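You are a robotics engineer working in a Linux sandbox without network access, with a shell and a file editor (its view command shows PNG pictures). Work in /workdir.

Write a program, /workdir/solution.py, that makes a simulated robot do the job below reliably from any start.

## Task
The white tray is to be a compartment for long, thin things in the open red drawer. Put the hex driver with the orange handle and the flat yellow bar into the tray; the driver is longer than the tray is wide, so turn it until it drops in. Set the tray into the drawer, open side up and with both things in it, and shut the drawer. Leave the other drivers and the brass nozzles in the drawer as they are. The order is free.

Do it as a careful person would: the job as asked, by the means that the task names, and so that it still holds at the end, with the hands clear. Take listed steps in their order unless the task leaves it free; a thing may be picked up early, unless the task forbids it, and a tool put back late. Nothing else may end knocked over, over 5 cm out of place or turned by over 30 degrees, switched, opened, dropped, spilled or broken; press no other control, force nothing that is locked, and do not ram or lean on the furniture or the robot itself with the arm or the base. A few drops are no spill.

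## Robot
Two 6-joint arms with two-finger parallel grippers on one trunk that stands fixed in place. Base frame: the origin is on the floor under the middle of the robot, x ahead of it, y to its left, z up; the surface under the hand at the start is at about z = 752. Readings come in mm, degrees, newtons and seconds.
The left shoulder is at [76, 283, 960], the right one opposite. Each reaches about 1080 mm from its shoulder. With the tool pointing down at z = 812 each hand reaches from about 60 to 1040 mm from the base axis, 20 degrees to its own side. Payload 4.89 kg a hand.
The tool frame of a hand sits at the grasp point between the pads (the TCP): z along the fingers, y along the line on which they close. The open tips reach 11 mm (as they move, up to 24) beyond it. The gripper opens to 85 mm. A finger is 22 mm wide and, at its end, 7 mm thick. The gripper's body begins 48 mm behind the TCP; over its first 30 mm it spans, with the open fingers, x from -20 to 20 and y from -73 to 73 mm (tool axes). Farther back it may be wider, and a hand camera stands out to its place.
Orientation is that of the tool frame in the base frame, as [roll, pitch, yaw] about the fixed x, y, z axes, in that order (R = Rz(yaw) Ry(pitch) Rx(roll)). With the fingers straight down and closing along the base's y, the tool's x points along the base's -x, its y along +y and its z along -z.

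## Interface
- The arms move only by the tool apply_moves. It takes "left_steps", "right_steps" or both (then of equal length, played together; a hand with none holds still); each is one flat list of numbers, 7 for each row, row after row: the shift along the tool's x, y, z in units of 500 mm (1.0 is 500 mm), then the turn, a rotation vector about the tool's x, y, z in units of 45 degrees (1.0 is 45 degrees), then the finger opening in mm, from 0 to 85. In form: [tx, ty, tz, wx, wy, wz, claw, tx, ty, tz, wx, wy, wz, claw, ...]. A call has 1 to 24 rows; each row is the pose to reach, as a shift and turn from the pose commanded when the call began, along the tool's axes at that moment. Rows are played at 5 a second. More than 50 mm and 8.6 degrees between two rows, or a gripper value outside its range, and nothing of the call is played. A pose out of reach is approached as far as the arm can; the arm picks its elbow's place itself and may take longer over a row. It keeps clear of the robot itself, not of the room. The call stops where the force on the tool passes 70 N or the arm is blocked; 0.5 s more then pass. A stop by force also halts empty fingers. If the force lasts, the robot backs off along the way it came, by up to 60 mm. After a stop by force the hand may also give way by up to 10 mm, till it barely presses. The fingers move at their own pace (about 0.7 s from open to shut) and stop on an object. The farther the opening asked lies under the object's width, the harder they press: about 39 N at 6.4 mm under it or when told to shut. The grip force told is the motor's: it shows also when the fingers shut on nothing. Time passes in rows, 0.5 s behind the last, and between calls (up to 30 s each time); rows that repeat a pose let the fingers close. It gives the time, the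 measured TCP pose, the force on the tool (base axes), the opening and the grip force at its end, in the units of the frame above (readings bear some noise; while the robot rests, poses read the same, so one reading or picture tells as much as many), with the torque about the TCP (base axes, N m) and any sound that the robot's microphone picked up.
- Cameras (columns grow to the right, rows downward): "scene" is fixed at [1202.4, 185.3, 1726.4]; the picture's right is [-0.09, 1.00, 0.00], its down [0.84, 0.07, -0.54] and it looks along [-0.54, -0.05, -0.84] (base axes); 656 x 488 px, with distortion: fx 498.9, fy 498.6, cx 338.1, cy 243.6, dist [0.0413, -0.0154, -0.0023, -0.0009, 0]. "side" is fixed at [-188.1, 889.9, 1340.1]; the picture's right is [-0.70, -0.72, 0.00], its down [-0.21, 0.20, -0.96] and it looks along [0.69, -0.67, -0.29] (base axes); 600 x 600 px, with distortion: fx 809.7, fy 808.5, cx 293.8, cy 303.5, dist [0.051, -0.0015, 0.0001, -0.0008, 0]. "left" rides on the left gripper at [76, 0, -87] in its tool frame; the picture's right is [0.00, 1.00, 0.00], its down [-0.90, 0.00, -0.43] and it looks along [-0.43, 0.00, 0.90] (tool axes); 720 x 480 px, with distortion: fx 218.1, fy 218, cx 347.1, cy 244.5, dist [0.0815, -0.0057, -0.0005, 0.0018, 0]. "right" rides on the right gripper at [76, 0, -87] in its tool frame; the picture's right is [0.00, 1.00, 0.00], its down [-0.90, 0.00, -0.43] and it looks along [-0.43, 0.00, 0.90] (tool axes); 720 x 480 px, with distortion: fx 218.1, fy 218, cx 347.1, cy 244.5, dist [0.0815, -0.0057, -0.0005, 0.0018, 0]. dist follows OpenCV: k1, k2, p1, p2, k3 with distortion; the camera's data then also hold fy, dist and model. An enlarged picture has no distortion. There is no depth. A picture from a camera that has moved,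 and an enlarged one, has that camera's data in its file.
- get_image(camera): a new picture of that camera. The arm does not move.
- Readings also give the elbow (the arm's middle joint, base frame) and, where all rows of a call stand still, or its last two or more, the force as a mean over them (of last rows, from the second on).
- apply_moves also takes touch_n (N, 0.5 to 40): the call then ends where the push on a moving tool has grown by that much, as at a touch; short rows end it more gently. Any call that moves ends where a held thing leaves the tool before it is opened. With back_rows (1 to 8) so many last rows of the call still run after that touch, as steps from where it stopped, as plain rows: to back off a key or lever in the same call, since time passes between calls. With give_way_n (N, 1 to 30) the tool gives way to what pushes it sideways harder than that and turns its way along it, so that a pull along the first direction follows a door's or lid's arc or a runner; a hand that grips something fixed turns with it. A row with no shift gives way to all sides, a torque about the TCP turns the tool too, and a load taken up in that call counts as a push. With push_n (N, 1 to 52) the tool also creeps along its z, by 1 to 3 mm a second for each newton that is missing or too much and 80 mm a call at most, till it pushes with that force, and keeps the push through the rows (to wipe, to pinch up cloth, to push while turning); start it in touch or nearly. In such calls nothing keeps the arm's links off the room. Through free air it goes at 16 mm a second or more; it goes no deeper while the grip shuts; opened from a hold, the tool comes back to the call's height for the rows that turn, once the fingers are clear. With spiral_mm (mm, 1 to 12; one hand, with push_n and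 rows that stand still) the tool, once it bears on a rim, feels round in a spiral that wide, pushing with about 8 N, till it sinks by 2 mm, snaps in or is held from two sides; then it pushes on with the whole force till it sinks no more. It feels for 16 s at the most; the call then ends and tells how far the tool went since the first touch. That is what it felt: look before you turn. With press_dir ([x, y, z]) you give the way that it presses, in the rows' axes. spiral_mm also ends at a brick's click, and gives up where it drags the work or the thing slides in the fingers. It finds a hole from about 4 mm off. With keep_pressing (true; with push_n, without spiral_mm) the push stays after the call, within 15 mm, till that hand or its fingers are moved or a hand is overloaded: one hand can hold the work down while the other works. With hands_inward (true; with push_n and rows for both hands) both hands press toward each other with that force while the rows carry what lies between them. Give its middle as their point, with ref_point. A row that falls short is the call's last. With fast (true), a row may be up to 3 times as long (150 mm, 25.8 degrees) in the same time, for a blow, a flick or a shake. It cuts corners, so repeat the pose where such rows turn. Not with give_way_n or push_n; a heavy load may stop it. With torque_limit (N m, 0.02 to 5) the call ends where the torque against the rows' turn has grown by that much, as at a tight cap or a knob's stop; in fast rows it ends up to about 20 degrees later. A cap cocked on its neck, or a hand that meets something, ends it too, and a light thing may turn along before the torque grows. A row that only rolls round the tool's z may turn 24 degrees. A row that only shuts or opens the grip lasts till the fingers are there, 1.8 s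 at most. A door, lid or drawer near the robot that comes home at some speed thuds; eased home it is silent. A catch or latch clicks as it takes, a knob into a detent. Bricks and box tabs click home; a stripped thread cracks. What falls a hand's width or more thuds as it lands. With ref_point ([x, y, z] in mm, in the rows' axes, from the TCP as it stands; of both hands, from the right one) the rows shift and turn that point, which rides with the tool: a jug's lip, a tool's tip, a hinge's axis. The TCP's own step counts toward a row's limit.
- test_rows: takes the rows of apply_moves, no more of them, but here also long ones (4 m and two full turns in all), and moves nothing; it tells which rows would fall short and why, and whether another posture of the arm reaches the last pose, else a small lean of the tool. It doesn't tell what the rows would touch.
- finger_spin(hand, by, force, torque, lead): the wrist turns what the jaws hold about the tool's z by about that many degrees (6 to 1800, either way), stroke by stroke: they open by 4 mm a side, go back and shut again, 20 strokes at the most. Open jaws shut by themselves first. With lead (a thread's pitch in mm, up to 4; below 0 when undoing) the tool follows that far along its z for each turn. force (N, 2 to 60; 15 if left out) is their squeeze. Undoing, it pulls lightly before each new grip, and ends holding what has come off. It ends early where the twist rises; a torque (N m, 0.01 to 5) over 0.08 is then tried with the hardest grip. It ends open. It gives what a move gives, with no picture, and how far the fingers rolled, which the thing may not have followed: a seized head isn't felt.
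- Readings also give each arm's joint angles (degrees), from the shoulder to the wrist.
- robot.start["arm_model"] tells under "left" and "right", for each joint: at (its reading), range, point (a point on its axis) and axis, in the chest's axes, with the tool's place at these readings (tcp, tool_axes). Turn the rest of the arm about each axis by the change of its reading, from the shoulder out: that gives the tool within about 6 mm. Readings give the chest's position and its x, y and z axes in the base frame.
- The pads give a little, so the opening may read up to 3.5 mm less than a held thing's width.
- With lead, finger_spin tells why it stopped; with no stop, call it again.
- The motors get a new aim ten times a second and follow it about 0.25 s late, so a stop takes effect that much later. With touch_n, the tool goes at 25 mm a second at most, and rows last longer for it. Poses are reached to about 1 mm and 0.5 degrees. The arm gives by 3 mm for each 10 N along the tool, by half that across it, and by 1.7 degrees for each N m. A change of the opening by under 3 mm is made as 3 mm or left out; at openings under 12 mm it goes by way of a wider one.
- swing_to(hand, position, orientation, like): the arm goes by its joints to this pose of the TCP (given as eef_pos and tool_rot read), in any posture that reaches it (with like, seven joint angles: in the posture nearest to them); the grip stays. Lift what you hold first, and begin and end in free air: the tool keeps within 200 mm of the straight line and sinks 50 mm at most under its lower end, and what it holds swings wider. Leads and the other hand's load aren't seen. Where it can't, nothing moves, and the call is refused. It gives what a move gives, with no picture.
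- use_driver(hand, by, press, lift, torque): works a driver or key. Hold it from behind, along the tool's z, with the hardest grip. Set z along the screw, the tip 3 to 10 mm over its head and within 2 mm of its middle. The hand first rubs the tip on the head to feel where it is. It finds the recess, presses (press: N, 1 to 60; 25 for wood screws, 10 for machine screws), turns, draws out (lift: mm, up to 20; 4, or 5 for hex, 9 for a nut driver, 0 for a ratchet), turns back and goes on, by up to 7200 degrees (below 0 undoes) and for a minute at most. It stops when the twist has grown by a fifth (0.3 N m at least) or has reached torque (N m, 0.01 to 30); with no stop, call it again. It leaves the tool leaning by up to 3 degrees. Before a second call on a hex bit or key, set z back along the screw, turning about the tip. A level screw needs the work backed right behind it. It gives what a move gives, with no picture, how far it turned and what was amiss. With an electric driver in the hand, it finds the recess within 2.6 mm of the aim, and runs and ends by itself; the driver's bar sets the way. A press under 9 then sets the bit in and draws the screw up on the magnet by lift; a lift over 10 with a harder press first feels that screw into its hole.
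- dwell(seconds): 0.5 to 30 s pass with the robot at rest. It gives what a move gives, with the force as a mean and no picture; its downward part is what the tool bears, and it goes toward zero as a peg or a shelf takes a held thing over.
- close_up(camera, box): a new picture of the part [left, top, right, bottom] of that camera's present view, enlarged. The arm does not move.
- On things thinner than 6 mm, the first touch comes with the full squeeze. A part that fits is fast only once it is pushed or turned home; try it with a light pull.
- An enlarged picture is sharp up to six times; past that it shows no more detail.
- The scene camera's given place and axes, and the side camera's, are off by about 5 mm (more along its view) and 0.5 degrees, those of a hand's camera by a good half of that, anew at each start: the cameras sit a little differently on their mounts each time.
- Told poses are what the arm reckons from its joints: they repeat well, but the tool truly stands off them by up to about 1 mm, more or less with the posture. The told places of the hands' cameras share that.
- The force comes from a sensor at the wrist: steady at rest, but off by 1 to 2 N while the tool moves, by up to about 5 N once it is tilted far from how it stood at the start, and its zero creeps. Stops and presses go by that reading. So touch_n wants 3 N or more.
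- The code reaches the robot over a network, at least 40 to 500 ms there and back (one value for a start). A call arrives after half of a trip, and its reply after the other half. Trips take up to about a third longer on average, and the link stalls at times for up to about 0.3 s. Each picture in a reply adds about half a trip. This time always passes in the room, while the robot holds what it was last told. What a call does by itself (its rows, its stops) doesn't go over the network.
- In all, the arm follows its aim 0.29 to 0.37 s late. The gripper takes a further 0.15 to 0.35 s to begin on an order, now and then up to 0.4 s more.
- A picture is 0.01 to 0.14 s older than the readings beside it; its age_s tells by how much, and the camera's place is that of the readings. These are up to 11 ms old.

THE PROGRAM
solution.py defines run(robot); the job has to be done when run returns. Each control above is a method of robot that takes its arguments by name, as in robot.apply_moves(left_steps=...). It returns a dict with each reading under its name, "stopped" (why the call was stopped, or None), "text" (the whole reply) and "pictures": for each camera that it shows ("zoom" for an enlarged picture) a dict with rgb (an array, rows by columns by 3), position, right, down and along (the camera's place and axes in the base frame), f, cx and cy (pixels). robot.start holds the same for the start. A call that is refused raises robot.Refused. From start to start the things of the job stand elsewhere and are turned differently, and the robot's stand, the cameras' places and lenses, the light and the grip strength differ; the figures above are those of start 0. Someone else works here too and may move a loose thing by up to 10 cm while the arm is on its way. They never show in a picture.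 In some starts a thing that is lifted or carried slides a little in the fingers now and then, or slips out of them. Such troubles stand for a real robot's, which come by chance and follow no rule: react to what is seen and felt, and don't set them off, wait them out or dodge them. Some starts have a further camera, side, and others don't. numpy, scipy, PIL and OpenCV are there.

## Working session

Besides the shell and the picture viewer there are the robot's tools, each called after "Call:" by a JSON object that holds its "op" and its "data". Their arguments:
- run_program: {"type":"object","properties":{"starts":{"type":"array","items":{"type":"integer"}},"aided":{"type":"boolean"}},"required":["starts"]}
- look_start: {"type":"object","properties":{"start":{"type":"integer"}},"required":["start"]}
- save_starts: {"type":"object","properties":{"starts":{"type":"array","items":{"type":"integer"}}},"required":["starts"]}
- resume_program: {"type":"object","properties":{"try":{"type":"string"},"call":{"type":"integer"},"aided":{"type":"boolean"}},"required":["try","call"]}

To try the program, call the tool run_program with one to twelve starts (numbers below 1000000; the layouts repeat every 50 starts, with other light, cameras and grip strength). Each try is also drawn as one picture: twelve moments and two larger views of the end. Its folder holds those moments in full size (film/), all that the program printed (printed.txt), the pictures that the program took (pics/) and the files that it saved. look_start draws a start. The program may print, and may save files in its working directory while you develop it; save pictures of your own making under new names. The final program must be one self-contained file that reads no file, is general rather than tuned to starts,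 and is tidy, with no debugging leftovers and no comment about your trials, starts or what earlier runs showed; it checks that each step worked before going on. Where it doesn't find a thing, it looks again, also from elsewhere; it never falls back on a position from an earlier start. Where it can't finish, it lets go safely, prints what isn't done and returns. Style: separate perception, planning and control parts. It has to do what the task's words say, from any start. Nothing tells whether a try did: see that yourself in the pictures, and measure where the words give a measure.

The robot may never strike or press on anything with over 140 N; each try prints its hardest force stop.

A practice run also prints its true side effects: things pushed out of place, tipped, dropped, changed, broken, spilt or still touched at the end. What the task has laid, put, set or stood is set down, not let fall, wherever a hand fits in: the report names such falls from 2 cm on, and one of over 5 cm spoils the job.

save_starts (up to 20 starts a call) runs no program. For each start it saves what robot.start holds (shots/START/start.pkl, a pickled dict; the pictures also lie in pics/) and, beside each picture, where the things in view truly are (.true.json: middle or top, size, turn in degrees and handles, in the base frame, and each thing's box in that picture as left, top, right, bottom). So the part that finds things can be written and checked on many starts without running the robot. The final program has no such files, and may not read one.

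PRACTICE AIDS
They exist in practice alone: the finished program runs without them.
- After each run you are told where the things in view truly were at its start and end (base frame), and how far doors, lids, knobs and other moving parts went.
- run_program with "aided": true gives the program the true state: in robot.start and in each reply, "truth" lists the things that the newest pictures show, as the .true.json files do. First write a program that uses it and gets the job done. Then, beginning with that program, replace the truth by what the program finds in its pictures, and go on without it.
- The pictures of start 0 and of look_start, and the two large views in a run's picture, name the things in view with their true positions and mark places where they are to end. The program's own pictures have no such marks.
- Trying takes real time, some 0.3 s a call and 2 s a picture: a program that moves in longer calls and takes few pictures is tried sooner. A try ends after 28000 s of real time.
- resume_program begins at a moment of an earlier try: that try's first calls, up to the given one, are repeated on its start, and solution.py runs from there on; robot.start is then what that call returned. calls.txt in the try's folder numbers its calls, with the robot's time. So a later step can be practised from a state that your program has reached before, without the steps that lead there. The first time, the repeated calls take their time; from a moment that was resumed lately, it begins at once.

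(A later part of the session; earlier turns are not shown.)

```bash
cd /workdir; cat src/20_plan.py
```

```text
# ======================================================================================
# Planning: reach and clearance
# ======================================================================================

FAR = 40.0           # clearances are told up to this
CARRY_HEIGHT = 36.0  # under a carried thing: it clears the tray's rim and the clutter
DRAG_HEIGHT = 3.0    # for a thing taken off its balance, which is drawn along the top
APPROACH = 60.0      # the last stretch to a grasp, along the fingers
PUSH_RUN_UP = 22.0   # before the fingers meet the drawer's front
TIP_GAP = 1.5        # between the finger tips and what the thing lies on


def thing_points(kind):
    """Points along the outer edges of a thing, in its frame."""
    points = []
    for box in kind.parts:
        xs, ys = (np.linspace(low, high, int((high - low) / 16) + 2) for low, high in (box[0:2], box[2:4]))
        points += [(x, y, z) for x in xs for y in ys for z in box[4:6]
                   if x in box[0:2] or y in box[2:4]]
    return np.unique(np.array(points), axis=0)


class Room:
    """The obstacles, each a box with a margin for how well its place is known."""

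    def __init__(self, world, without=()):
        self.boxes = [(np.eye(4), box, 10.0) for box in TRUNK]
        if world.bench is not None:
            self.boxes += [(world.bench, BENCH_SLAB, 0.0)]
            self.boxes += [(world.bench, box, 0.0) for box in BENCH_BODY]
            self.boxes += [(world.bench, box, 6.0) for box in PRINTER]
            self.boxes += [(world.drawer, box, 0.0) for box in (DRAWER_FRONT, *DRAWER_BOX)]
        self.boxes += [(pose, box, 3.0) for pose, box in world.clutter + world.contents]
        self.boxes += [(pose, box, 1.0) for kind, pose in world.things.items() if kind not in without
                       for box in kind.parts]

    def clearance(self, points, radii=0.0, floor=-np.inf):
        """The least gap for each set of spheres; what ends at or under `floor` is left out."""
        points = np.asarray(points, np.float32)
        radii = np.asarray(radii, np.float32)
        least = np.full(len(points), FAR)
        if not len(points):
            return least
        low, high = points.min(1) - radii.max() - FAR, points.max(1) + radii.max() + FAR
        for pose, box, margin in self.boxes:
            ends = transform(pose, corners(box))
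            if ends[:, 2].max() <= floor + 0.5:
                continue
            near = np.flatnonzero(np.all((low < ends.max(0)) & (high > ends.min(0)), 1))
            if len(near):
                middle, half = ends.mean(0).astype(np.float32), np.float32(np.diff(box)[::2] / 2)
                beyond = np.abs((points[near] - middle) @ np.float32(pose[:3, :3])) - half
                gap = np.linalg.norm(np.maximum(beyond, 0), axis=-1) + np.minimum(beyond.max(-1), 0)
                least[near] = np.minimum(least[near], (gap - radii).min(1) - margin)
        return least

    def check(self, arm, poses, opening, floor=-np.inf, carried=None):
        """Clearance and joint reserve for tool poses; out of reach, the clearance is -FAR.
        The fingers may come down to `floor`.  `carried` holds points in the tool's frame."""
        spare, _, links = arm.solve(poses)
        clear = np.full(len(poses), -FAR)
        ok = np.flatnonzero(spare > 0)
        centres, radii = hand_spheres(np.broadcast_to(opening, len(poses))[ok].astype(float))
        centres = transform(poses[ok], centres)
        above = (centres[..., 2] - radii)[:, radii > 8].min(1) - floor
        gaps = [self.clearance(centres, radii, floor), self.clearance(links[ok], Arm.RADII),
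                np.where(above > 0, FAR, above)]
        if carried is not None:
            gaps.append(self.clearance(transform(poses[ok], carried), floor=floor))
        clear[ok] = np.min(gaps, 0)
        return clear, spare


def strain(clear, spare):
    """The cost of being close to obstacles and to the ends of the arm's range."""
    return 1.5 * np.maximum(12 - clear, 0) + 0.6 * np.maximum(15 - spare, 0)


# ======================================================================================
# Planning: paths
# ======================================================================================

def line(a, b, winding=0):
    """Closely spaced poses on the straight way; the turn about the vertical comes apart
    from the rest, so that what is held level at both ends stays level."""
    spin = wrap(yaw_of(b) - yaw_of(a)) + 360 * winding
    rest = Rotation.from_matrix((turn("z", -spin) @ b)[:3, :3] @ a[:3, :3].T).as_rotvec()
    count = int(max(distance(a, b) / 8, (abs(spin) + np.degrees(np.linalg.norm(rest))) / 2.5)) + 2
    share = np.linspace(0, 1, count)[:, None]
    poses = turn("z", spin * share[:, 0])
    poses[:, :3, :3] = poses[:, :3, :3] @ Rotation.from_rotvec(rest * share).as_matrix() @ a[:3, :3]
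    poses[:, :3, 3] = a[:3, 3] + (b - a)[:3, 3] * share
    return poses


def straight_way(room, arm, a, b, opening, wanted, floor=-np.inf, carried=None):
    """The straight way, turning whichever way the wrist allows, if it keeps the wanted
    clearance or at least what its ends have.  Else None."""
    short = wrap(yaw_of(b) - yaw_of(a))
    for winding in (0, -np.sign(short)):
        poses = line(a, b, winding)
        spare, roll, _ = arm.solve(poses)
        if spare.min() > min(0, spare[0] - 1) and np.abs(np.diff(roll)).max() < 90:
            clear = room.check(arm, poses[spare > 0], opening, floor, carried)[0]
            if len(clear) and clear.min() >= min(wanted, clear[0] - 1, clear[-1] - 1):
                return poses
    return None


def plan_path(room, arm, start, goal, opening, carried=None):
    """Poses from start to goal, by as few and short detours as will do; None if none does."""
    nodes = [start, goal]
    for end in (start, goal):
        back = np.append((arm.base - end[:3, 3])[:2], 0)
        back /= np.linalg.norm(back)
        attitudes = [end] if carried is not None else [end, levelled(end, end[2, 3]) @ TOOL_DOWN]
        for pose, up, away in itertools.product(attitudes, (0, 50, 160), (0, 70, 180)):
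            nodes.append(frame(*(back * away + [0, 0, up])) @ pose)
    nodes += [frame(*goal[:2, 3], start[2, 3]) @ frame(*-goal[:3, 3]) @ goal,
              frame(*start[:2, 3], goal[2, 3]) @ frame(*-start[:3, 3]) @ start]
    nodes = np.array(nodes)
    usable = room.check(arm, nodes, opening, carried=carried)[0] > 10
    usable[:2] = True
    nodes = nodes[usable]
    length = distance(nodes[:, None], nodes[None]) + 1.5 * angle_between(nodes[:, None], nodes[None]) + 40
    queue, done = [(length[0, 1], 0.0, 0, 0)], {}
    while queue and 1 not in done:
        _, cost, node, parent = heapq.heappop(queue)
        if node in done:
            continue
        way = nodes[:1] if node == 0 else straight_way(room, arm, nodes[parent], nodes[node], opening, 10.0,
                                                       carried=carried)
        if way is not None:
            done[node] = way if node == 0 else np.concatenate([done[parent], way[1:]])
            for other in set(range(len(nodes))) - set(done):
                total = cost + length[node, other]
                heapq.heappush(queue, (total + length[other, 1], total, other, node))
    return done.get(1)


def plan_look(room, arm, camera_in_tool, target, reach, now, opening, avoid=()):
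    """A tool pose that brings the target into the free part of the hand camera's picture,
    from about `reach` away and as steeply as may be, and not as in the poses to avoid."""
    yaw, lean, away = grid(np.arange(-150, 151, 15), np.arange(-10, 41, 10), (reach, 0.8 * reach))
    poses = frame(yaw=yaw) @ TOOL_DOWN @ turn("y", -lean)
    cameras = poses @ camera_in_tool
    sight = cameras[:, :3, :3] @ [0.0, -np.sin(np.radians(19)), np.cos(np.radians(19))]
    poses[:, :3, 3] = target - away[:, None] * sight - cameras[:, :3, 3]
    clear, spare = room.check(arm, poses, opening)
    cost = np.degrees(np.arccos(-sight[:, 2])) + 0.1 * np.abs(yaw) + 0.04 * angle_between(poses, now)
    cost += 50 * (1 - away / reach) + strain(clear - 20, spare)
    for other in avoid:
        cost += np.maximum(90 - angle_between(poses, other), 0)
    cost[clear < 15] = np.inf
    return poses[np.argmin(cost)] if np.isfinite(cost.min()) else None


# ======================================================================================
# Planning: grasps and places
# ======================================================================================

@dataclass
class Grasp:
    hand: str
    kind: Kind
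    tool: np.ndarray   # the tool in the thing's frame, as the fingers come down
    held: np.ndarray   # the same once they have shut, which squares the thing up
    floor: float       # what lies under the tips, over the thing's foot
    opening: float
    balanced: bool     # the thing hangs level from this grasp
    cost: float

    def pick_pose(self, world):
        return world.things[self.kind] @ self.tool

    def hover_pose(self, world):
        return self.pick_pose(world) @ frame(z=-APPROACH)

    def lift_height(self):
        return CARRY_HEIGHT if self.balanced else DRAG_HEIGHT


def release_opening(kind):
    return max(kind.thickness + 8, 14.0)


def riders(world, kind):
    """The thing and what moves with it."""
    return (kind, *world.load()) if kind is TRAY else (kind,)


def grasp_table(kind, plain):
    """Ways to take a thing, in its frame.  The fingers may lean along it, stand askew to
    it and cant a little sideways; `plain` keeps to the nearly upright, square ones."""
    leans = (0, -12, 12) if plain else (0, -12, 12, -24, 24, -35, 35, -45, 45, -55, 55)
    skews, cants = ((0,), (0,)) if plain else ((0, -12, 12, -24, 24), (0, -10, 10))
    site, flip, lean, skew, cant, slack = grid(range(len(kind.sites)), (0, 180), leans, skews, cants, (9.0, 4.5))
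    x, y, floor, direction = np.array(kind.sites, float)[site.astype(int)].T
    slope, height = np.radians(np.abs(lean)), kind.extent[5] - floor
    footprint = 2 * FINGER_HALF_WIDTH / np.cos(slope) + height * np.tan(slope)
    opening = kind.thickness / np.cos(np.radians(skew)) + footprint * np.tan(np.radians(np.abs(skew))) + 2 * slack
    opening = np.maximum(opening + height * np.tan(np.radians(np.abs(cant))), 13.0)
    attitude = TOOL_DOWN @ turn("y", lean) @ turn("x", cant)
    low_corner = FINGER_HALF_WIDTH * np.abs(attitude[:, 2, 0]) + (opening / 2 + FINGER_TIP) * np.abs(attitude[:, 2, 1])
    tips = frame(9 * attitude[:, 0, 2], 0, floor + TIP_GAP + low_corner)
    tool, held = (frame(x, y, 0, direction + flip + angle) @ tips @ attitude @ frame(z=-tip_reach(kind.thickness))
                  for angle in (skew, 0))
    offset = np.abs(np.where(direction == 0, x - kind.balance, 30 + np.abs(y)))
    balanced = (offset < 16) & (cant == 0)
    if kind is TRAY:
        balanced &= np.abs(lean) < 25
    cost = (0.5 * np.abs(lean) + 1.2 * np.abs(skew) + 2.5 * np.abs(cant) + 0.5 * offset + 1.5 * (9 - slack))
    keep = balanced if plain else slice(None)
    return tool[keep], held[keep], floor[keep], opening[keep], balanced[keep], cost[keep]


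def find_grasps(world, arms, kind, plain=False):
    """The grasps that an arm can reach and come down to, cheapest first."""
    pose = world.things[kind]
    tool, held, floor, opening, balanced, cost = grasp_table(kind, plain)
    room, others = Room(world), Room(world, without=riders(world, kind))
    beside = Room(world, without=(kind,))
    squared = pose @ tool @ inverse(held)
    for miss in world.misses:
        cost = cost + 40 * (distance(pose @ tool, miss) + angle_between(pose @ tool, miss) < 14)
    points = thing_points(kind)
    squeeze = min(0.0, others.clearance(transform(pose, points)[None], floor=pose[2, 3])[0] - 2)
    grasps = []
    for hand, arm in arms.items():
        lifted = frame(z=np.where(balanced, CARRY_HEIGHT, DRAG_HEIGHT)) @ pose @ tool
        stages = [(beside, pose @ tool), (beside, lifted), (room, pose @ tool @ frame(z=-APPROACH)),
                  (beside, pose @ tool @ frame(z=-APPROACH / 3))]
        ok = np.flatnonzero(np.min([arm.solve(poses)[0] for _, poses in stages], 0) > 0)
        clear, spare = np.full(len(ok), FAR), np.full(len(ok), np.inf)
        for obstacles, poses in stages:
            stage = obstacles.check(arm, poses[ok], opening[ok], pose[2, 3] + floor[0])
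            clear, spare = np.minimum(clear, stage[0]), np.minimum(spare, stage[1])
            ok, clear, spare = (values[clear > 0] for values in (ok, clear, spare))
        free = others.clearance(transform(squared[ok], points), floor=pose[2, 3]) > squeeze
        rises = others.clearance(transform(frame(z=CARRY_HEIGHT) @ squared[ok], points)) > 0
        grasps += [Grasp(hand, kind, tool[i], held[i], floor[i], opening[i], bool(balanced[i] and up), cost[i] + extra)
                   for i, extra, up in zip(ok[free], strain(clear, spare)[free], rises[free])]
    return sorted(grasps, key=lambda grasp: grasp.cost)


def still_fits(world, arm, grasp):
    """Whether a grasp holds good after the things have been seen anew."""
    poses = np.array([grasp.pick_pose(world), frame(z=grasp.lift_height()) @ grasp.pick_pose(world),
                      grasp.pick_pose(world) @ frame(z=-APPROACH / 3), grasp.hover_pose(world)])
    floor = world.things[grasp.kind][2, 3] + grasp.floor
    return Room(world, without=(grasp.kind,)).check(arm, poses, grasp.opening, floor)[0].min() > -1.0


def rate_places(world, arm, kind, held, places):
    """The cost of setting the held thing down at each pose and drawing the hand back."""
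    room = Room(world, without=riders(world, kind))
    floor = places[:, 2, 3].min() + (TRAY_FLOOR if kind is TRAY else 0.0)
    tools = places @ held
    cost = np.zeros(len(places))
    for poses in (tools, frame(z=CARRY_HEIGHT) @ tools, tools @ frame(z=-APPROACH)):
        ok = np.flatnonzero(np.isfinite(cost))
        clear, spare = room.check(arm, poses[ok], release_opening(kind), floor)
        cost[ok] = np.where(clear > 0, np.maximum(cost[ok], strain(clear, spare)), np.inf)
    return cost


def lanes_in_tray(world, kind):
    """Poses along the tray's length, and their costs: beside the other tool's lane, and
    leaving a strip along each long wall for the finger that will lift the tray."""
    lane = 17.0 if kind is DRIVER else 25.0
    y, x, yaw = grid([side * (lane + more) for side in (-1, 1) for more in (0, 3, -4, 6, -10, 11)],
                     (0,) if kind is DRIVER else (0, -14, 14), (0, 180))
    places = levelled(world.things[TRAY], world.things[TRAY][2, 3]) @ frame(x, y, TRAY_FLOOR, yaw)
    others = Room(world, without=(kind, TRAY))
    free = others.clearance(transform(places, thing_points(kind)), floor=places[0, 2, 3]) > 3
    return places[free], (2.0 * np.abs(np.abs(y) - lane) + 0.3 * np.abs(x))[free]


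def spots_in_drawer(world):
    """Tray poses on the drawer's floor with the most room around them, and their costs."""
    inside = (inverse(world.drawer) @ world.bench)[0, 3]
    x, y, yaw = grid(np.arange(DRAWER_INSIDE[0] + 62, inside - 62, 5), np.arange(-185, 186, 8), np.arange(-90, 90, 6))
    places = world.drawer @ frame(x, y, DRAWER_FLOOR, yaw)
    room = np.full(len(places), FAR)
    obstacles = [transform(pose, [(a, b, 0) for a in np.linspace(*box[0:2], 9) for b in box[2:4]])
                 for pose, box in world.contents]
    obstacles += [transform(pose, thing_points(kind)) for kind, pose in world.things.items()
                  if kind in world.loose_tools() and not world.on_bench(kind)]
    for points in obstacles:
        beyond = np.abs(transform(inverse(places), points)[..., :2]) - TRAY.extent[1:4:2]
        room = np.minimum(room, (np.linalg.norm(np.maximum(beyond, 0), axis=-1)).min(1))
    ends = transform(frame(x, y, 0, yaw), corners(TRAY.extent))
    room = np.min([room, ends[..., 0].min(1) - DRAWER_INSIDE[0], inside - ends[..., 0].max(1),
                   DRAWER_INSIDE[3] - np.abs(ends[..., 1]).max(1)], 0)
    best = [i for i in np.argsort(-room)[:40] if room[i] > 4]
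    return (np.concatenate([places[best], places[best] @ turn("z", 180)]), np.tile(2 * (FAR - room[best]), 2))


def best_place(world, arm, kind, held, goals, now):
    """The cheapest of the goals (poses and costs) for a thing that is held at `now`."""
    places, cost = goals
    if not len(places):
        return None, np.inf
    turning = np.abs(arm.solve(places @ held)[1] - arm.solve(now[None])[1])
    cost = cost + rate_places(world, arm, kind, held, places) + 0.04 * turning
    return (places[np.argmin(cost)], cost.min()) if np.isfinite(cost.min()) else (None, np.inf)


def distinct(grasps, count):
    """The cheapest grasps of each hand, skipping those that hold a thing the same way."""
    chosen = {hand: {} for hand in HANDS}
    for grasp in grasps:
        if len(chosen[grasp.hand]) < count:
            key = (*np.round(grasp.held[:3, :3], 1).ravel(), *np.round(grasp.held[:2, 3] / 40))
            chosen[grasp.hand].setdefault(key, grasp)
    return sorted((grasp for of_hand in chosen.values() for grasp in of_hand.values()), key=lambda grasp: grasp.cost)


def plan_transfer(world, arms, grasps, goals):
    """The cheapest balanced grasp from which one of the goals can be reached, or None."""
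    best, least = None, np.inf
    for grasp in distinct([grasp for grasp in grasps if grasp.balanced], 14):
        if grasp.cost >= least:
            break
        cost = best_place(world, arms[grasp.hand], grasp.kind, grasp.held, goals, grasp.pick_pose(world))[1]
        if grasp.cost + cost < least:
            best, least = grasp, grasp.cost + cost
    return best


def free_spots(world, kind):
    """Poses on the bench with room around them, and their costs, the nearest first."""
    now = world.things[kind]
    x, y, spin = grid(np.arange(40, 380, 20), np.arange(-380, 481, 25), (0, -25, 25, -50, 50, -90, 90))
    places = world.bench @ frame(x, y, BENCH_TOP)
    places[:, :3, :3] = turn("z", yaw_of(now) + spin)[:, :3, :3]
    points = transform(places, thing_points(kind)[::2])
    room = Room(world, without=riders(world, kind)).clearance(points, floor=BENCH_TOP)
    room = np.minimum(room, transform(inverse(world.bench), points)[..., 0].min(1) + 10)
    cost = 0.15 * distance(places, now) + 0.2 * np.abs(spin) + 1.5 * np.maximum(32 - room, 0)
    order = [i for i in np.argsort(cost) if room[i] > 15]
    return places[order], cost[order]


def moved(world, kind, place):
    """The world after the thing, with all that rides on it, has been set at the place."""
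    shift = place @ inverse(world.things[kind])
    return world.with_things({rider: shift @ world.things[rider] for rider in riders(world, kind)})


def plan_carry(world, arm, grasp, held, now, place):
    """The way of the tool from `now`, with the thing in hand, to above its place."""
    room = Room(world, without=riders(world, grasp.kind))
    carried = transform(inverse(held), thing_points(grasp.kind))
    above = frame(z=grasp.lift_height()) @ place @ held
    if grasp.balanced:
        return plan_path(room, arm, now, above, grasp.kind.thickness, carried)
    return straight_way(room, arm, now, above, grasp.kind.thickness, 2.0, place[2, 3], carried)


def plan_relay(world, arms, grasps, serves, quick):
    """A move that brings the thing to a free spot on the bench, where `serves` holds.
    `quick` weeds out spots at little cost.  None if there is no such move."""
    kind = grasps[0].kind
    places, costs = free_spots(world, kind)
    keep = quick(places)
    places, costs = places[keep], costs[keep]
    grasps = distinct(grasps, 12)
    reach = [arms[grasp.hand].solve(frame(z=grasp.lift_height()) @ places @ grasp.held)[0] > 0 for grasp in grasps]
    pairs = sorted((costs[i] + grasp.cost + (0 if grasp.balanced else 15), i, g)
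                   for g, grasp in enumerate(grasps) for i in np.flatnonzero(reach[g])[:150])
    verdicts = {}
    for _, i, g in pairs[:600]:
        grasp, arm = grasps[g], arms[grasps[g].hand]
        if not verdicts.get(i, True) or np.isinf(rate_places(world, arm, kind, grasp.held, places[i:i + 1])[0]):
            continue
        lifted = frame(z=grasp.lift_height()) @ grasp.pick_pose(world)
        if plan_carry(world, arm, grasp, grasp.held, lifted, places[i]) is None:
            continue
        verdicts[i] = serves(moved(world, kind, places[i]))
        if verdicts[i]:
            return Move(grasp, "bench", (places[i:i + 1], costs[i:i + 1]))
    return None


# ======================================================================================
# Planning: what to move next
# ======================================================================================

@dataclass
class Move:
    """Take a thing by this grasp and bring it into the tray or the drawer, or to a spot."""
    grasp: Grasp
    goal: str
    spots: tuple = None   # on the bench: poses and their costs

    def goals(self, world, chosen=None):
        """The poses that will do and their costs, which favour the one chosen before."""
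        places, cost = self.spots or (lanes_in_tray(world, self.grasp.kind) if self.goal == "tray"
                                      else spots_in_drawer(world))
        if chosen is not None:
            cost = cost + np.minimum(2 * distance(places, chosen) + angle_between(places, chosen), 25)
        return places, cost


def reached_upright(arm, places, reserve=8.0):
    """Whether the arm gets its fingers straight down over the middle of each pose."""
    poses = frame(z=30 + CARRY_HEIGHT) @ places @ TOOL_DOWN
    return np.maximum(arm.solve(poses)[0], arm.solve(poses @ turn("z", 90))[0]) > reserve


def plain_grasps(kind, hands):
    tool, held, floor, opening, balanced, cost = grasp_table(kind, plain=True)
    return [Grasp(hand, kind, tool[i], held[i], floor[i], opening[i], True, cost[i])
            for hand in hands for i in np.argsort(cost)]


def tray_serves(world, arms, drawer_spots, tool_grasps):
    """Whether the tray can be filled where it stands, and be lifted into the drawer then."""
    for kind, grasps in tool_grasps.items():
        lanes = lanes_in_tray(world, kind)
        if plan_transfer(world, arms, grasps, lanes) is None:
            hands = {grasp.hand for grasp in grasps} or HANDS
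            if plan_transfer(world, arms, plain_grasps(kind, hands), lanes) is None:
                return False
    return plan_transfer(world, arms, find_grasps(world, arms, TRAY, plain=True), drawer_spots) is not None


def plan_tray_relay(world, arms, drawer_spots, tool_grasps):
    grasps = find_grasps(world, arms, TRAY)
    if not grasps:
        return None
    needed = [{grasp.hand for grasp in of_tool} or HANDS for of_tool in tool_grasps.values()] + [HANDS]
    for reserve in (8.0, -12.9):
        def quick(places):
            reached = {hand: reached_upright(arms[hand], places, reserve) for hand in HANDS}
            return np.all([np.any([reached[hand] for hand in hands], 0) for hands in needed], 0)
        relay = plan_relay(world, arms, grasps, lambda after: tray_serves(after, arms, drawer_spots, tool_grasps), quick)
        if relay:
            return relay
    return None


def plan_tool_relay(world, arms, grasps):
    kind = grasps[0].kind
    lanes = lanes_in_tray(world, kind)
    hands = [hand for hand in HANDS if plan_transfer(world, arms, plain_grasps(kind, [hand]), lanes)]

    def serves(after):
        return plan_transfer(after, arms, find_grasps(after, arms, kind, plain=True), lanes) is not None

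    def quick(places):
        return np.any([reached_upright(arms[hand], places) for hand in hands or HANDS], 0)

    return plan_relay(world, arms, grasps, serves, quick)


def plan_move(world, arms):
    """The next thing to move: first the tray within reach, then the tools into it, by way
    of a handier spot if need be, and then the tray into the drawer.  None if nothing can be."""
    tool_grasps = {kind: find_grasps(world, arms, kind) for kind in world.loose_tools()}
    if not world.tray_stowed():
        drawer_spots = spots_in_drawer(world)
        if world.on_bench(TRAY) and not tray_serves(world, arms, drawer_spots, tool_grasps):
            move = plan_tray_relay(world, arms, drawer_spots, tool_grasps)
            if move:
                return move
        if not tool_grasps:
            grasp = plan_transfer(world, arms, find_grasps(world, arms, TRAY), drawer_spots)
            return grasp and Move(grasp, "drawer")
    for kind, grasps in tool_grasps.items():
        grasp = plan_transfer(world, arms, grasps, lanes_in_tray(world, kind))
        if grasp:
            return Move(grasp, "tray")
    for grasps in tool_grasps.values():
        move = grasps and plan_tool_relay(world, arms, grasps)
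        if move:
            return move
    return None


def plan_push(world, arms):
    """The hand to shut the drawer with, and its pose in the drawer's frame as the shut
    fingers touch the front.  None if neither hand gets all the way."""
    y, lean, yaw = grid(np.arange(-150, 151, 30), (22, 30, 14), (0, -20, 20))
    pushes = frame(0, y, DRAWER_FRONT[5] - 32, yaw) @ TOOL_DOWN @ turn("y", -lean) @ frame(z=-tip_reach(0))
    tips = corners((-FINGER_HALF_WIDTH, FINGER_HALF_WIDTH, -FINGER_TIP, FINGER_TIP, tip_reach(0), tip_reach(0)))
    pushes[:, 0, 3] -= transform(pushes, tips)[..., 0].max(1)
    costs = []
    for arm in arms.values():
        cost = 0.05 * np.abs(y) + 0.3 * np.abs(lean - 22) + 0.2 * np.abs(yaw)
        for travel in np.linspace(0, world.drawer_gap(), 4):
            drawer = world.drawer @ frame(travel)
            room = Room(replace(world, drawer=drawer, things={}, contents=[]))
            clear, spare = room.check(arm, drawer @ frame(-PUSH_RUN_UP) @ pushes, 0.0)
            touching = room.check(arm, drawer @ frame(-4) @ pushes, 0.0)
            cost = cost + np.where(np.minimum(clear, touching[0]) > 2, strain(clear, spare), np.inf)
        costs.append(cost)
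    hand, index = np.unravel_index(np.argmin(costs), np.shape(costs))
    return (list(arms)[hand], pushes[index]) if np.isfinite(np.min(costs)) else None
```

```bash
cd /workdir; cat src/30_control.py; cat src/40_job.py
```

```text
# ======================================================================================
# Control
# ======================================================================================

class Body:
    """The robot's moves and senses, with its latest readings."""
    MOST_ROWS = 24

    def __init__(self, robot):
        self.robot = robot
        self.reading = robot.start
        self.opening = {hand: WIDE_OPEN for hand in HANDS}   # as last asked for

    def pose(self, hand):
        pose = frame(*self.reading[f"{hand}_eef_pos"])
        pose[:3, :3] = Rotation.from_euler("xyz", self.reading[f"{hand}_tool_rot"], degrees=True).as_matrix()
        return pose

    def gap(self, hand):
        return self.reading[f"{hand}_finger_gap"]

    def force(self, hand):
        return np.array(self.reading[f"{hand}_contact_force"])

    def play(self, hand, poses, **options):
        """One call, with a row for each pose.  Returns why it stopped, or None."""
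        steps = inverse(self.pose(hand)) @ np.asarray(poses)
        turns = Rotation.from_matrix(steps[:, :3, :3]).as_rotvec(degrees=True)
        rows = np.column_stack([steps[:, :3, 3] / 500, turns / 45, np.full(len(steps), self.opening[hand])])
        self.reading = self.robot.apply_moves(**{f"{hand}_steps": rows.ravel().tolist()}, **options)
        return self.reading["stopped"]

    def follow(self, hand, path, stride=45.0, **options):
        """Go along a path, by `stride` a row at most, easing in and out."""
        effort = np.maximum(distance(path[1:], path[:-1]) / stride,
                            angle_between(path[1:], path[:-1]) / min(6.5, stride / 4))
        done = np.concatenate([[0], np.cumsum(effort)])
        for leg in np.array_split(np.arange(1, len(path)), int(done[-1] / (self.MOST_ROWS - 3)) + 1):
            first, last = done[leg[0] - 1], done[leg[-1]]
            weights = np.ones(min(int(np.ceil(last - first)) + 1, self.MOST_ROWS))
            weights[[0, -1]] = 0.5
            marks = np.interp(first + (last - first) * np.cumsum(weights) / weights.sum(), done, range(len(path)))
            stopped = self.play(hand, [self.between(path, mark) for mark in marks], **options)
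            if stopped:
                return stopped
        return None

    @staticmethod
    def between(path, mark):
        index = min(int(mark), len(path) - 2)
        step, part = inverse(path[index]) @ path[index + 1], frame()
        part[:3, 3] = step[:3, 3] * (mark - index)
        part[:3, :3] = Rotation.from_rotvec(Rotation.from_matrix(step[:3, :3]).as_rotvec() * (mark - index)).as_matrix()
        return path[index] @ part

    def go(self, hand, goal, stride=30.0, **options):
        return self.follow(hand, line(self.pose(hand), goal), stride, **options)

    def set_fingers(self, hand, opening):
        """Open or shut the fingers where the hand is; gives the gap they come to."""
        self.opening[hand] = float(np.clip(opening, 0, WIDE_OPEN))
        self.play(hand, [self.pose(hand)] * 2)
        return self.gap(hand)


class Eyes:
    """Takes pictures; the hands' cameras are corrected by what they see of the fingers."""

    def __init__(self, body, arms):
        self.body, self.arms = body, arms
        self.cameras = {name: Camera(picture) for name, picture in body.robot.start["pictures"].items()}
        self.mounts = {hand: inverse(body.pose(hand)) @ self.cameras[hand].pose for hand in HANDS}
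        self.shifts = {hand: np.zeros(3) for hand in HANDS}

    def view(self, name):
        return self.prepare(name, self.body.robot.get_image(camera=name)["pictures"][name], whole=True)

    def close_up(self, hand, points):
        camera = self.cameras[hand]
        camera.pose = self.body.pose(hand) @ self.mounts[hand]
        reply = self.body.robot.close_up(camera=hand, box=camera.box_around(points))
        return self.prepare(hand, reply["pictures"]["zoom"], whole=False)

    def prepare(self, name, picture, whole):
        view = View(picture)
        if name in HANDS:
            tool, gap = self.body.pose(name), self.body.gap(name)
            shift = camera_shift(view, tool, gap) if whole and gap > WIDE_OPEN - 5 else None
            self.shifts[name] = self.shifts[name] if shift is None else shift
            view.pose[:3, 3] += tool[:3, :3] @ self.shifts[name]
        for hand, arm in self.arms.items():
            tool = self.body.pose(hand)
            centres, radii = hand_spheres(np.array(self.body.gap(hand)))
            view.spheres += (*zip(transform(tool, centres), radii), *zip(arm.solve(tool[None])[2][0], Arm.RADII))
        return view


# ======================================================================================
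# The job
# ======================================================================================

class Job:
    MOST_SETBACKS = 16
    MOST_MOVES = 32
    OVERVIEWS = ((165, 250), (165, -130))                         # on the bench
    FURTHER_VIEWS = ((330, 60), (110, 480), (110, -400), (60, 60))

    def __init__(self, robot):
        self.body = Body(robot)
        self.arms = {hand: Arm(robot.start, hand) for hand in HANDS}
        self.eyes = Eyes(self.body, self.arms)
        self.world = World()
        self.last_seen = {}   # Kind -> where a thing was before it was lost from view
        self.looks = []       # poses from which the hands have looked in vain
        self.shut = False

    def run(self):
        setbacks = 0
        for _ in range(self.MOST_MOVES):
            try:
                self.step()
            except Setback as setback:
                print(f"Setback: {setback}.")
                setbacks += 1
                if setbacks > self.MOST_SETBACKS:
                    raise Stuck("too many steps have failed") from setback
            if self.shut:
                return
        raise Stuck("too many moves were needed")

    def step(self):
        if self.world.bench is None:
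            self.survey()
        for kind in (TRAY, *TOOLS):
            if kind not in self.world.things:
                self.locate(kind)
        if self.world.tray_stowed() and not self.world.loose_tools():
            self.shut_drawer()
            return
        move = plan_move(self.world, self.arms)
        if move is None:
            self.looks += [self.body.pose(hand) for hand in HANDS]
            self.survey_bench()
            raise Setback("no way was found to take the next thing")
        self.approach(move.grasp)
        handled = riders(self.world, move.grasp.kind)
        try:
            self.take(move.grasp)
            self.deliver(move)
        except Setback:
            self.set_aside(move.grasp)
            self.forget(handled)
            raise
        self.inspect(move.grasp.hand, (TRAY, *TOOLS) if move.goal == "drawer" else
                     (TRAY, *handled) if move.goal == "tray" else handled)

    def unfinished(self):
        """What is not known to be done."""
        world = self.world
        left = [f"the {kind.name} is not in the tray" for kind in world.loose_tools()]
        left += [] if TRAY in world.things and world.tray_stowed() else ["the tray is not in the drawer"]
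        return left + ([] if self.shut else ["the drawer is not shut"])

    # ---- Moving through free air ----

    def travel(self, hand, goal, opening):
        body = self.body
        path = plan_path(Room(self.world), self.arms[hand], body.pose(hand), goal, max(opening, body.gap(hand)))
        if path is None:
            raise Setback(f"the {hand} hand has no free way")
        body.opening[hand] = opening
        self.arrive(hand, path, 45.0)

    def arrive(self, hand, path, stride):
        stopped = self.body.follow(hand, path, stride)
        if stopped or distance(self.body.pose(hand), path[-1]) > 6:
            raise Setback(f"the {hand} hand did not get through ({stopped or 'out of reach'})")

    def park(self, hand):
        goal = frame(340, 600 * self.arms[hand].side, 1150) @ TOOL_DOWN
        if distance(self.body.pose(hand), goal) > 30:
            self.travel(hand, goal, WIDE_OPEN)

    def make_way(self, hand):
        self.park(HANDS[1 - HANDS.index(hand)])

    # ---- Looking ----

    def look_at(self, target, reach):
        """Bring a hand's camera over a point, the nearer hand if it can; gives that hand."""
        def farness(hand):
            return np.linalg.norm(self.arms[hand].base - target) + 0.3 * distance(self.body.pose(hand), frame(*target))

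        for hand in sorted(HANDS, key=farness):
            goal = plan_look(Room(self.world), self.arms[hand], self.eyes.mounts[hand], target, reach,
                             self.body.pose(hand), WIDE_OPEN, self.looks)
            if goal is not None:
                self.make_way(hand)
                self.travel(hand, goal, WIDE_OPEN)
                return hand
        return None

    def survey(self):
        """Find the drawer and the bench, roughly at first, and then all that lies about."""
        views = [self.eyes.prepare(name, picture, whole=True)
                 for name, picture in self.body.robot.start["pictures"].items()]
        for x in (None, 380, 480):
            if x is not None:
                for hand, arm in self.arms.items():
                    self.travel(hand, frame(x, 200 * arm.side, 1200) @ TOOL_DOWN, WIDE_OPEN)
                views = [self.eyes.view(name) for name in self.eyes.cameras]
            if self.place_furniture(views):
                break
        else:
            raise Stuck("the open drawer was not found")
        self.survey_drawer(views)
        self.survey_bench()

    def place_furniture(self, views):
        drawer = find_drawer(views)
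        bench = None if drawer is None else find_bench(views, drawer)
        if bench is not None:
            self.world.drawer, self.world.bench = drawer, bench
        return bench is not None

    def survey_drawer(self, views):
        world = self.world
        hand = self.look_at(transform(world.drawer, [(0.5 * world.drawer_gap(), 0, DRAWER_FLOOR + 60)])[0], 440)
        view = hand and self.eyes.view(hand)
        if not view or find_drawer([view]) is None or not self.place_furniture([view, *views]):
            raise Setback("the drawer does not show from above")
        world.contents = find_contents(view, world)

    def survey_bench(self):
        world, views, grains = self.world, [], {}
        self.forget(list(world.things))
        for x, y in self.OVERVIEWS:
            hand = self.look_at(transform(world.bench, [(x, y, BENCH_TOP)])[0], 400)
            if hand is None:
                continue
            views.append(self.eyes.view(hand))
            for kind in (TRAY, *TOOLS):
                seen = search(views[-1], world, kind)
                grain = seen and np.linalg.norm(seen.pose[:3, 3] - views[-1].position) / seen.share
                if seen and grain < grains.get(kind, np.inf):
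                    world.things[kind], grains[kind] = seen.pose, grain
                    self.refresh(self.close_up(hand, [kind]), [kind], known_way=False)
        for kind in (TRAY, *TOOLS):
            if kind not in world.things:
                self.locate(kind)
        world.clutter = find_clutter(views, world)

    def locate(self, kind):
        """Search for a thing: where it last was, where any camera glimpses it, and then everywhere."""
        world = self.world
        former = [self.last_seen[kind]] if kind in self.last_seen else []
        glimpses = (search(self.eyes.view(name), world, kind) for name in self.eyes.cameras)
        sweep = [*transform(world.bench, [(x, y, BENCH_TOP) for x, y in self.OVERVIEWS + self.FURTHER_VIEWS]),
                 *transform(world.drawer, [(world.drawer_gap() / 2, y, DRAWER_FLOOR) for y in (120, -120)])]
        for target in itertools.chain(former, (seen.pose[:3, 3] for seen in glimpses if seen), sweep, sweep):
            hand = self.look_at(target, 270)
            seen = hand and search(self.eyes.view(hand), world, kind)
            if seen and np.linalg.norm(seen.pose[:3, 3] - target) > 90:
                hand = self.look_at(seen.pose[:3, 3], 270) or hand
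                seen = search(self.eyes.view(hand), world, kind) or seen
            if seen:
                world.things[kind] = seen.pose
                self.refresh(self.close_up(hand, [kind]), [kind], known_way=False)
                self.looks.clear()
                return
            self.looks += [self.body.pose(hand)] if hand else []
        raise Stuck(f"the {kind.name} was not found")

    def close_up(self, hand, kinds):
        return self.eyes.close_up(hand, np.concatenate([
            transform(self.world.things[kind], corners(grown(kind.extent, 18))) for kind in kinds]))

    def forget(self, kinds):
        for kind in set(kinds) & set(self.world.things):
            self.last_seen[kind] = self.world.things.pop(kind)[:3, 3]

    def refresh(self, view, kinds, known_way=True):
        """Bring the things up to date with a view; gives those that were not where expected."""
        missed = []
        for kind in kinds:
            seen = settle(view, self.world, kind, self.world.things[kind], known_way)
            if seen and seen.share > 0.3:
                self.world.shift(kind, seen.pose)
            else:
                missed.append(kind)
        return missed

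    def inspect(self, hand, kinds, view=None):
        """Look closely at things.  Those that have gone are searched for, from here and
        from higher up, or else forgotten."""
        missed = self.refresh(view or self.close_up(hand, kinds), kinds)
        for rise in (0, 130):
            if missed and (not rise or self.rise(hand, rise)):
                view = self.eyes.view(hand)
                for kind in list(missed):
                    seen = search(view, self.world, kind)
                    if seen:
                        self.world.shift(kind, seen.pose)
                        missed.remove(kind)
        if missed:
            self.forget(missed)
            raise Setback(f"the {' and the '.join(kind.name for kind in missed)} cannot be seen where expected")

    def rise(self, hand, height):
        """Go straight up, if there is room."""
        now = self.body.pose(hand)
        path = straight_way(Room(self.world, without=TOOLS), self.arms[hand], now, frame(z=height) @ now,
                            self.body.gap(hand), 10.0)
        return path is not None and not self.body.follow(hand, path, 30.0)

    # ---- Handling ----

    def holds(self, hand, kind):
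        return self.body.opening[hand] == 0 and 0.5 * kind.thickness < self.body.gap(hand) < kind.thickness + 4

    def approach(self, grasp):
        """Bring the hand above a thing, until a look from there finds it in line with the fingers."""
        hand, kind = grasp.hand, grasp.kind
        self.make_way(hand)
        for _ in range(4):
            self.travel(hand, grasp.hover_pose(self.world), grasp.opening)
            self.inspect(hand, riders(self.world, kind))
            if not still_fits(self.world, self.arms[hand], grasp):
                raise Setback(f"the {kind.name} cannot be taken as planned")
            if distance(self.body.pose(hand), grasp.hover_pose(self.world)) < 15:
                return
        raise Setback(f"the {kind.name} does not stay put")

    def take(self, grasp):
        """Come down on a thing, shut the fingers on it and lift it."""
        body, hand, kind = self.body, grasp.hand, grasp.kind
        pick = grasp.pick_pose(self.world)
        body.go(hand, pick @ frame(z=-0.65 * APPROACH))
        body.go(hand, pick, touch_n=6)
        if distance(body.pose(hand), pick) > 4:
            self.world.misses.append(pick)
            raise Setback(f"the fingers met something above the {kind.name}")
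        body.set_fingers(hand, 0)
        if not self.holds(hand, kind):
            self.world.misses.append(pick)
            raise Setback(f"the fingers missed the {kind.name}")
        self.arrive(hand, line(body.pose(hand), frame(z=grasp.lift_height()) @ body.pose(hand)), 12.0)

    def check_hold(self, grasp, held, also=()):
        """Make sure of the grip and measure it.  Gives the tool in the thing's frame, and the view."""
        hand, kind = grasp.hand, grasp.kind
        if not self.holds(hand, kind):
            raise Setback(f"the {kind.name} has slipped out of the fingers")
        tool = self.body.pose(hand)
        self.world = moved(self.world, kind, tool @ inverse(held))
        view = self.close_up(hand, [kind, *also])
        pose = see_in_hand(view, kind, self.world.things[kind])
        if pose is not None:
            self.world = moved(self.world, kind, pose)
        return inverse(self.world.things[kind]) @ tool, view

    def deliver(self, move):
        """Carry the held thing to its goal and set it down there."""
        grasp, body = move.grasp, self.body
        hand, kind, arm = grasp.hand, grasp.kind, self.arms[grasp.hand]
        held, _ = self.check_hold(grasp, grasp.held)
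        place = None
        for _ in range(7):
            checked = place is not None
            place = best_place(self.world, arm, kind, held, move.goals(self.world, place), body.pose(hand))[0]
            path = None if place is None else plan_carry(self.world, arm, grasp, held, body.pose(hand), place)
            if path is None:
                raise Setback(f"the {kind.name} cannot be brought to its place")
            self.arrive(hand, path, 30.0)
            if checked and distance(path[0], path[-1]) < 8 and angle_between(path[0], path[-1]) < 4:
                if self.lower(hand, kind, place @ held):
                    self.world = moved(self.world, kind, place)
                    self.release(hand, release_opening(kind))
                    return
            held, view = self.check_hold(grasp, held, [TRAY] * (move.goal == "tray"))
            if move.goal == "tray":
                self.inspect(hand, [TRAY], view)
        raise Setback(f"the {kind.name} does not go down into its place")

    def lower(self, hand, kind, goal):
        """Set the held thing down by touch.  If it comes to rest too high, lift it again."""
        above = self.body.pose(hand)
        self.body.go(hand, frame(z=-10) @ goal, touch_n=4)
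        if not self.holds(hand, kind):
            raise Setback(f"the {kind.name} has slipped out of the fingers")
        if self.body.pose(hand)[2, 3] < goal[2, 3] + 7:
            return True
        self.body.go(hand, above, 12.0)
        return False

    def release(self, hand, opening):
        self.body.set_fingers(hand, opening)
        self.body.go(hand, self.body.pose(hand) @ frame(z=-APPROACH), 15.0)

    def set_aside(self, grasp):
        """After a failed step: put what is still held on a free spot, and get the fingers clear."""
        if self.holds(grasp.hand, grasp.kind):
            places, costs = free_spots(self.world, grasp.kind)
            try:
                return self.deliver(Move(grasp, "bench", (places[:300], costs[:300])))
            except Setback as setback:
                print(f"Setback: {setback}.")
        self.let_go(grasp.hand, grasp.opening)

    def let_go(self, hand, opening):
        """Set down whatever the hand holds right where it is, and draw the fingers back."""
        if self.body.opening[hand] == 0 and self.body.gap(hand) > 1:
            self.body.go(hand, frame(z=-220) @ self.body.pose(hand), touch_n=4)
        self.release(hand, max(opening, self.body.gap(hand)))

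    def shut_drawer(self):
        body, world = self.body, self.world
        plan = plan_push(world, self.arms)
        if plan is None:
            raise Stuck("neither hand can push the drawer home")
        hand, push = plan
        self.make_way(hand)
        start = world.drawer @ frame(-PUSH_RUN_UP) @ push
        self.travel(hand, frame(z=70) @ start, 0.0)
        self.arrive(hand, line(body.pose(hand), start), 20.0)
        gap = world.drawer_gap()
        for travel, stride, force in ((8, 2.0, 12), (gap - 14, 5.0, 12), (gap + 14, 1.0, 10)):
            stopped = body.follow(hand, line(body.pose(hand), world.drawer @ frame(travel) @ push), stride, touch_n=force)
            if stopped:
                break
        travelled = (inverse(world.drawer) @ body.pose(hand) @ inverse(push))[0, 3]
        world.drawer = world.drawer @ frame(max(travelled, 0))
        body.go(hand, world.drawer @ frame(-2 * PUSH_RUN_UP) @ push, 15.0)
        if not stopped or gap - travelled > 9:
            raise Stuck(f"the drawer stopped {gap - travelled:.0f} mm short of home")
        self.shut = True


def run(robot):
    job = Job(robot)
    try:
        job.run()
    except (Stuck, robot.Refused) as trouble:
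        for hand in HANDS:
            if job.body.opening[hand] == 0:
                job.let_go(hand, job.body.gap(hand) + 10)
        print(f"Gave up: {trouble}. Not done: {'; '.join(job.unfinished())}.")
    else:
        print("Done: both things lie in the tray, the tray is in the drawer, and the drawer is shut.")
    for hand in HANDS:
        try:
            job.park(hand)
        except (Setback, robot.Refused) as trouble:
            print(f"Not parked: {trouble}.")
```

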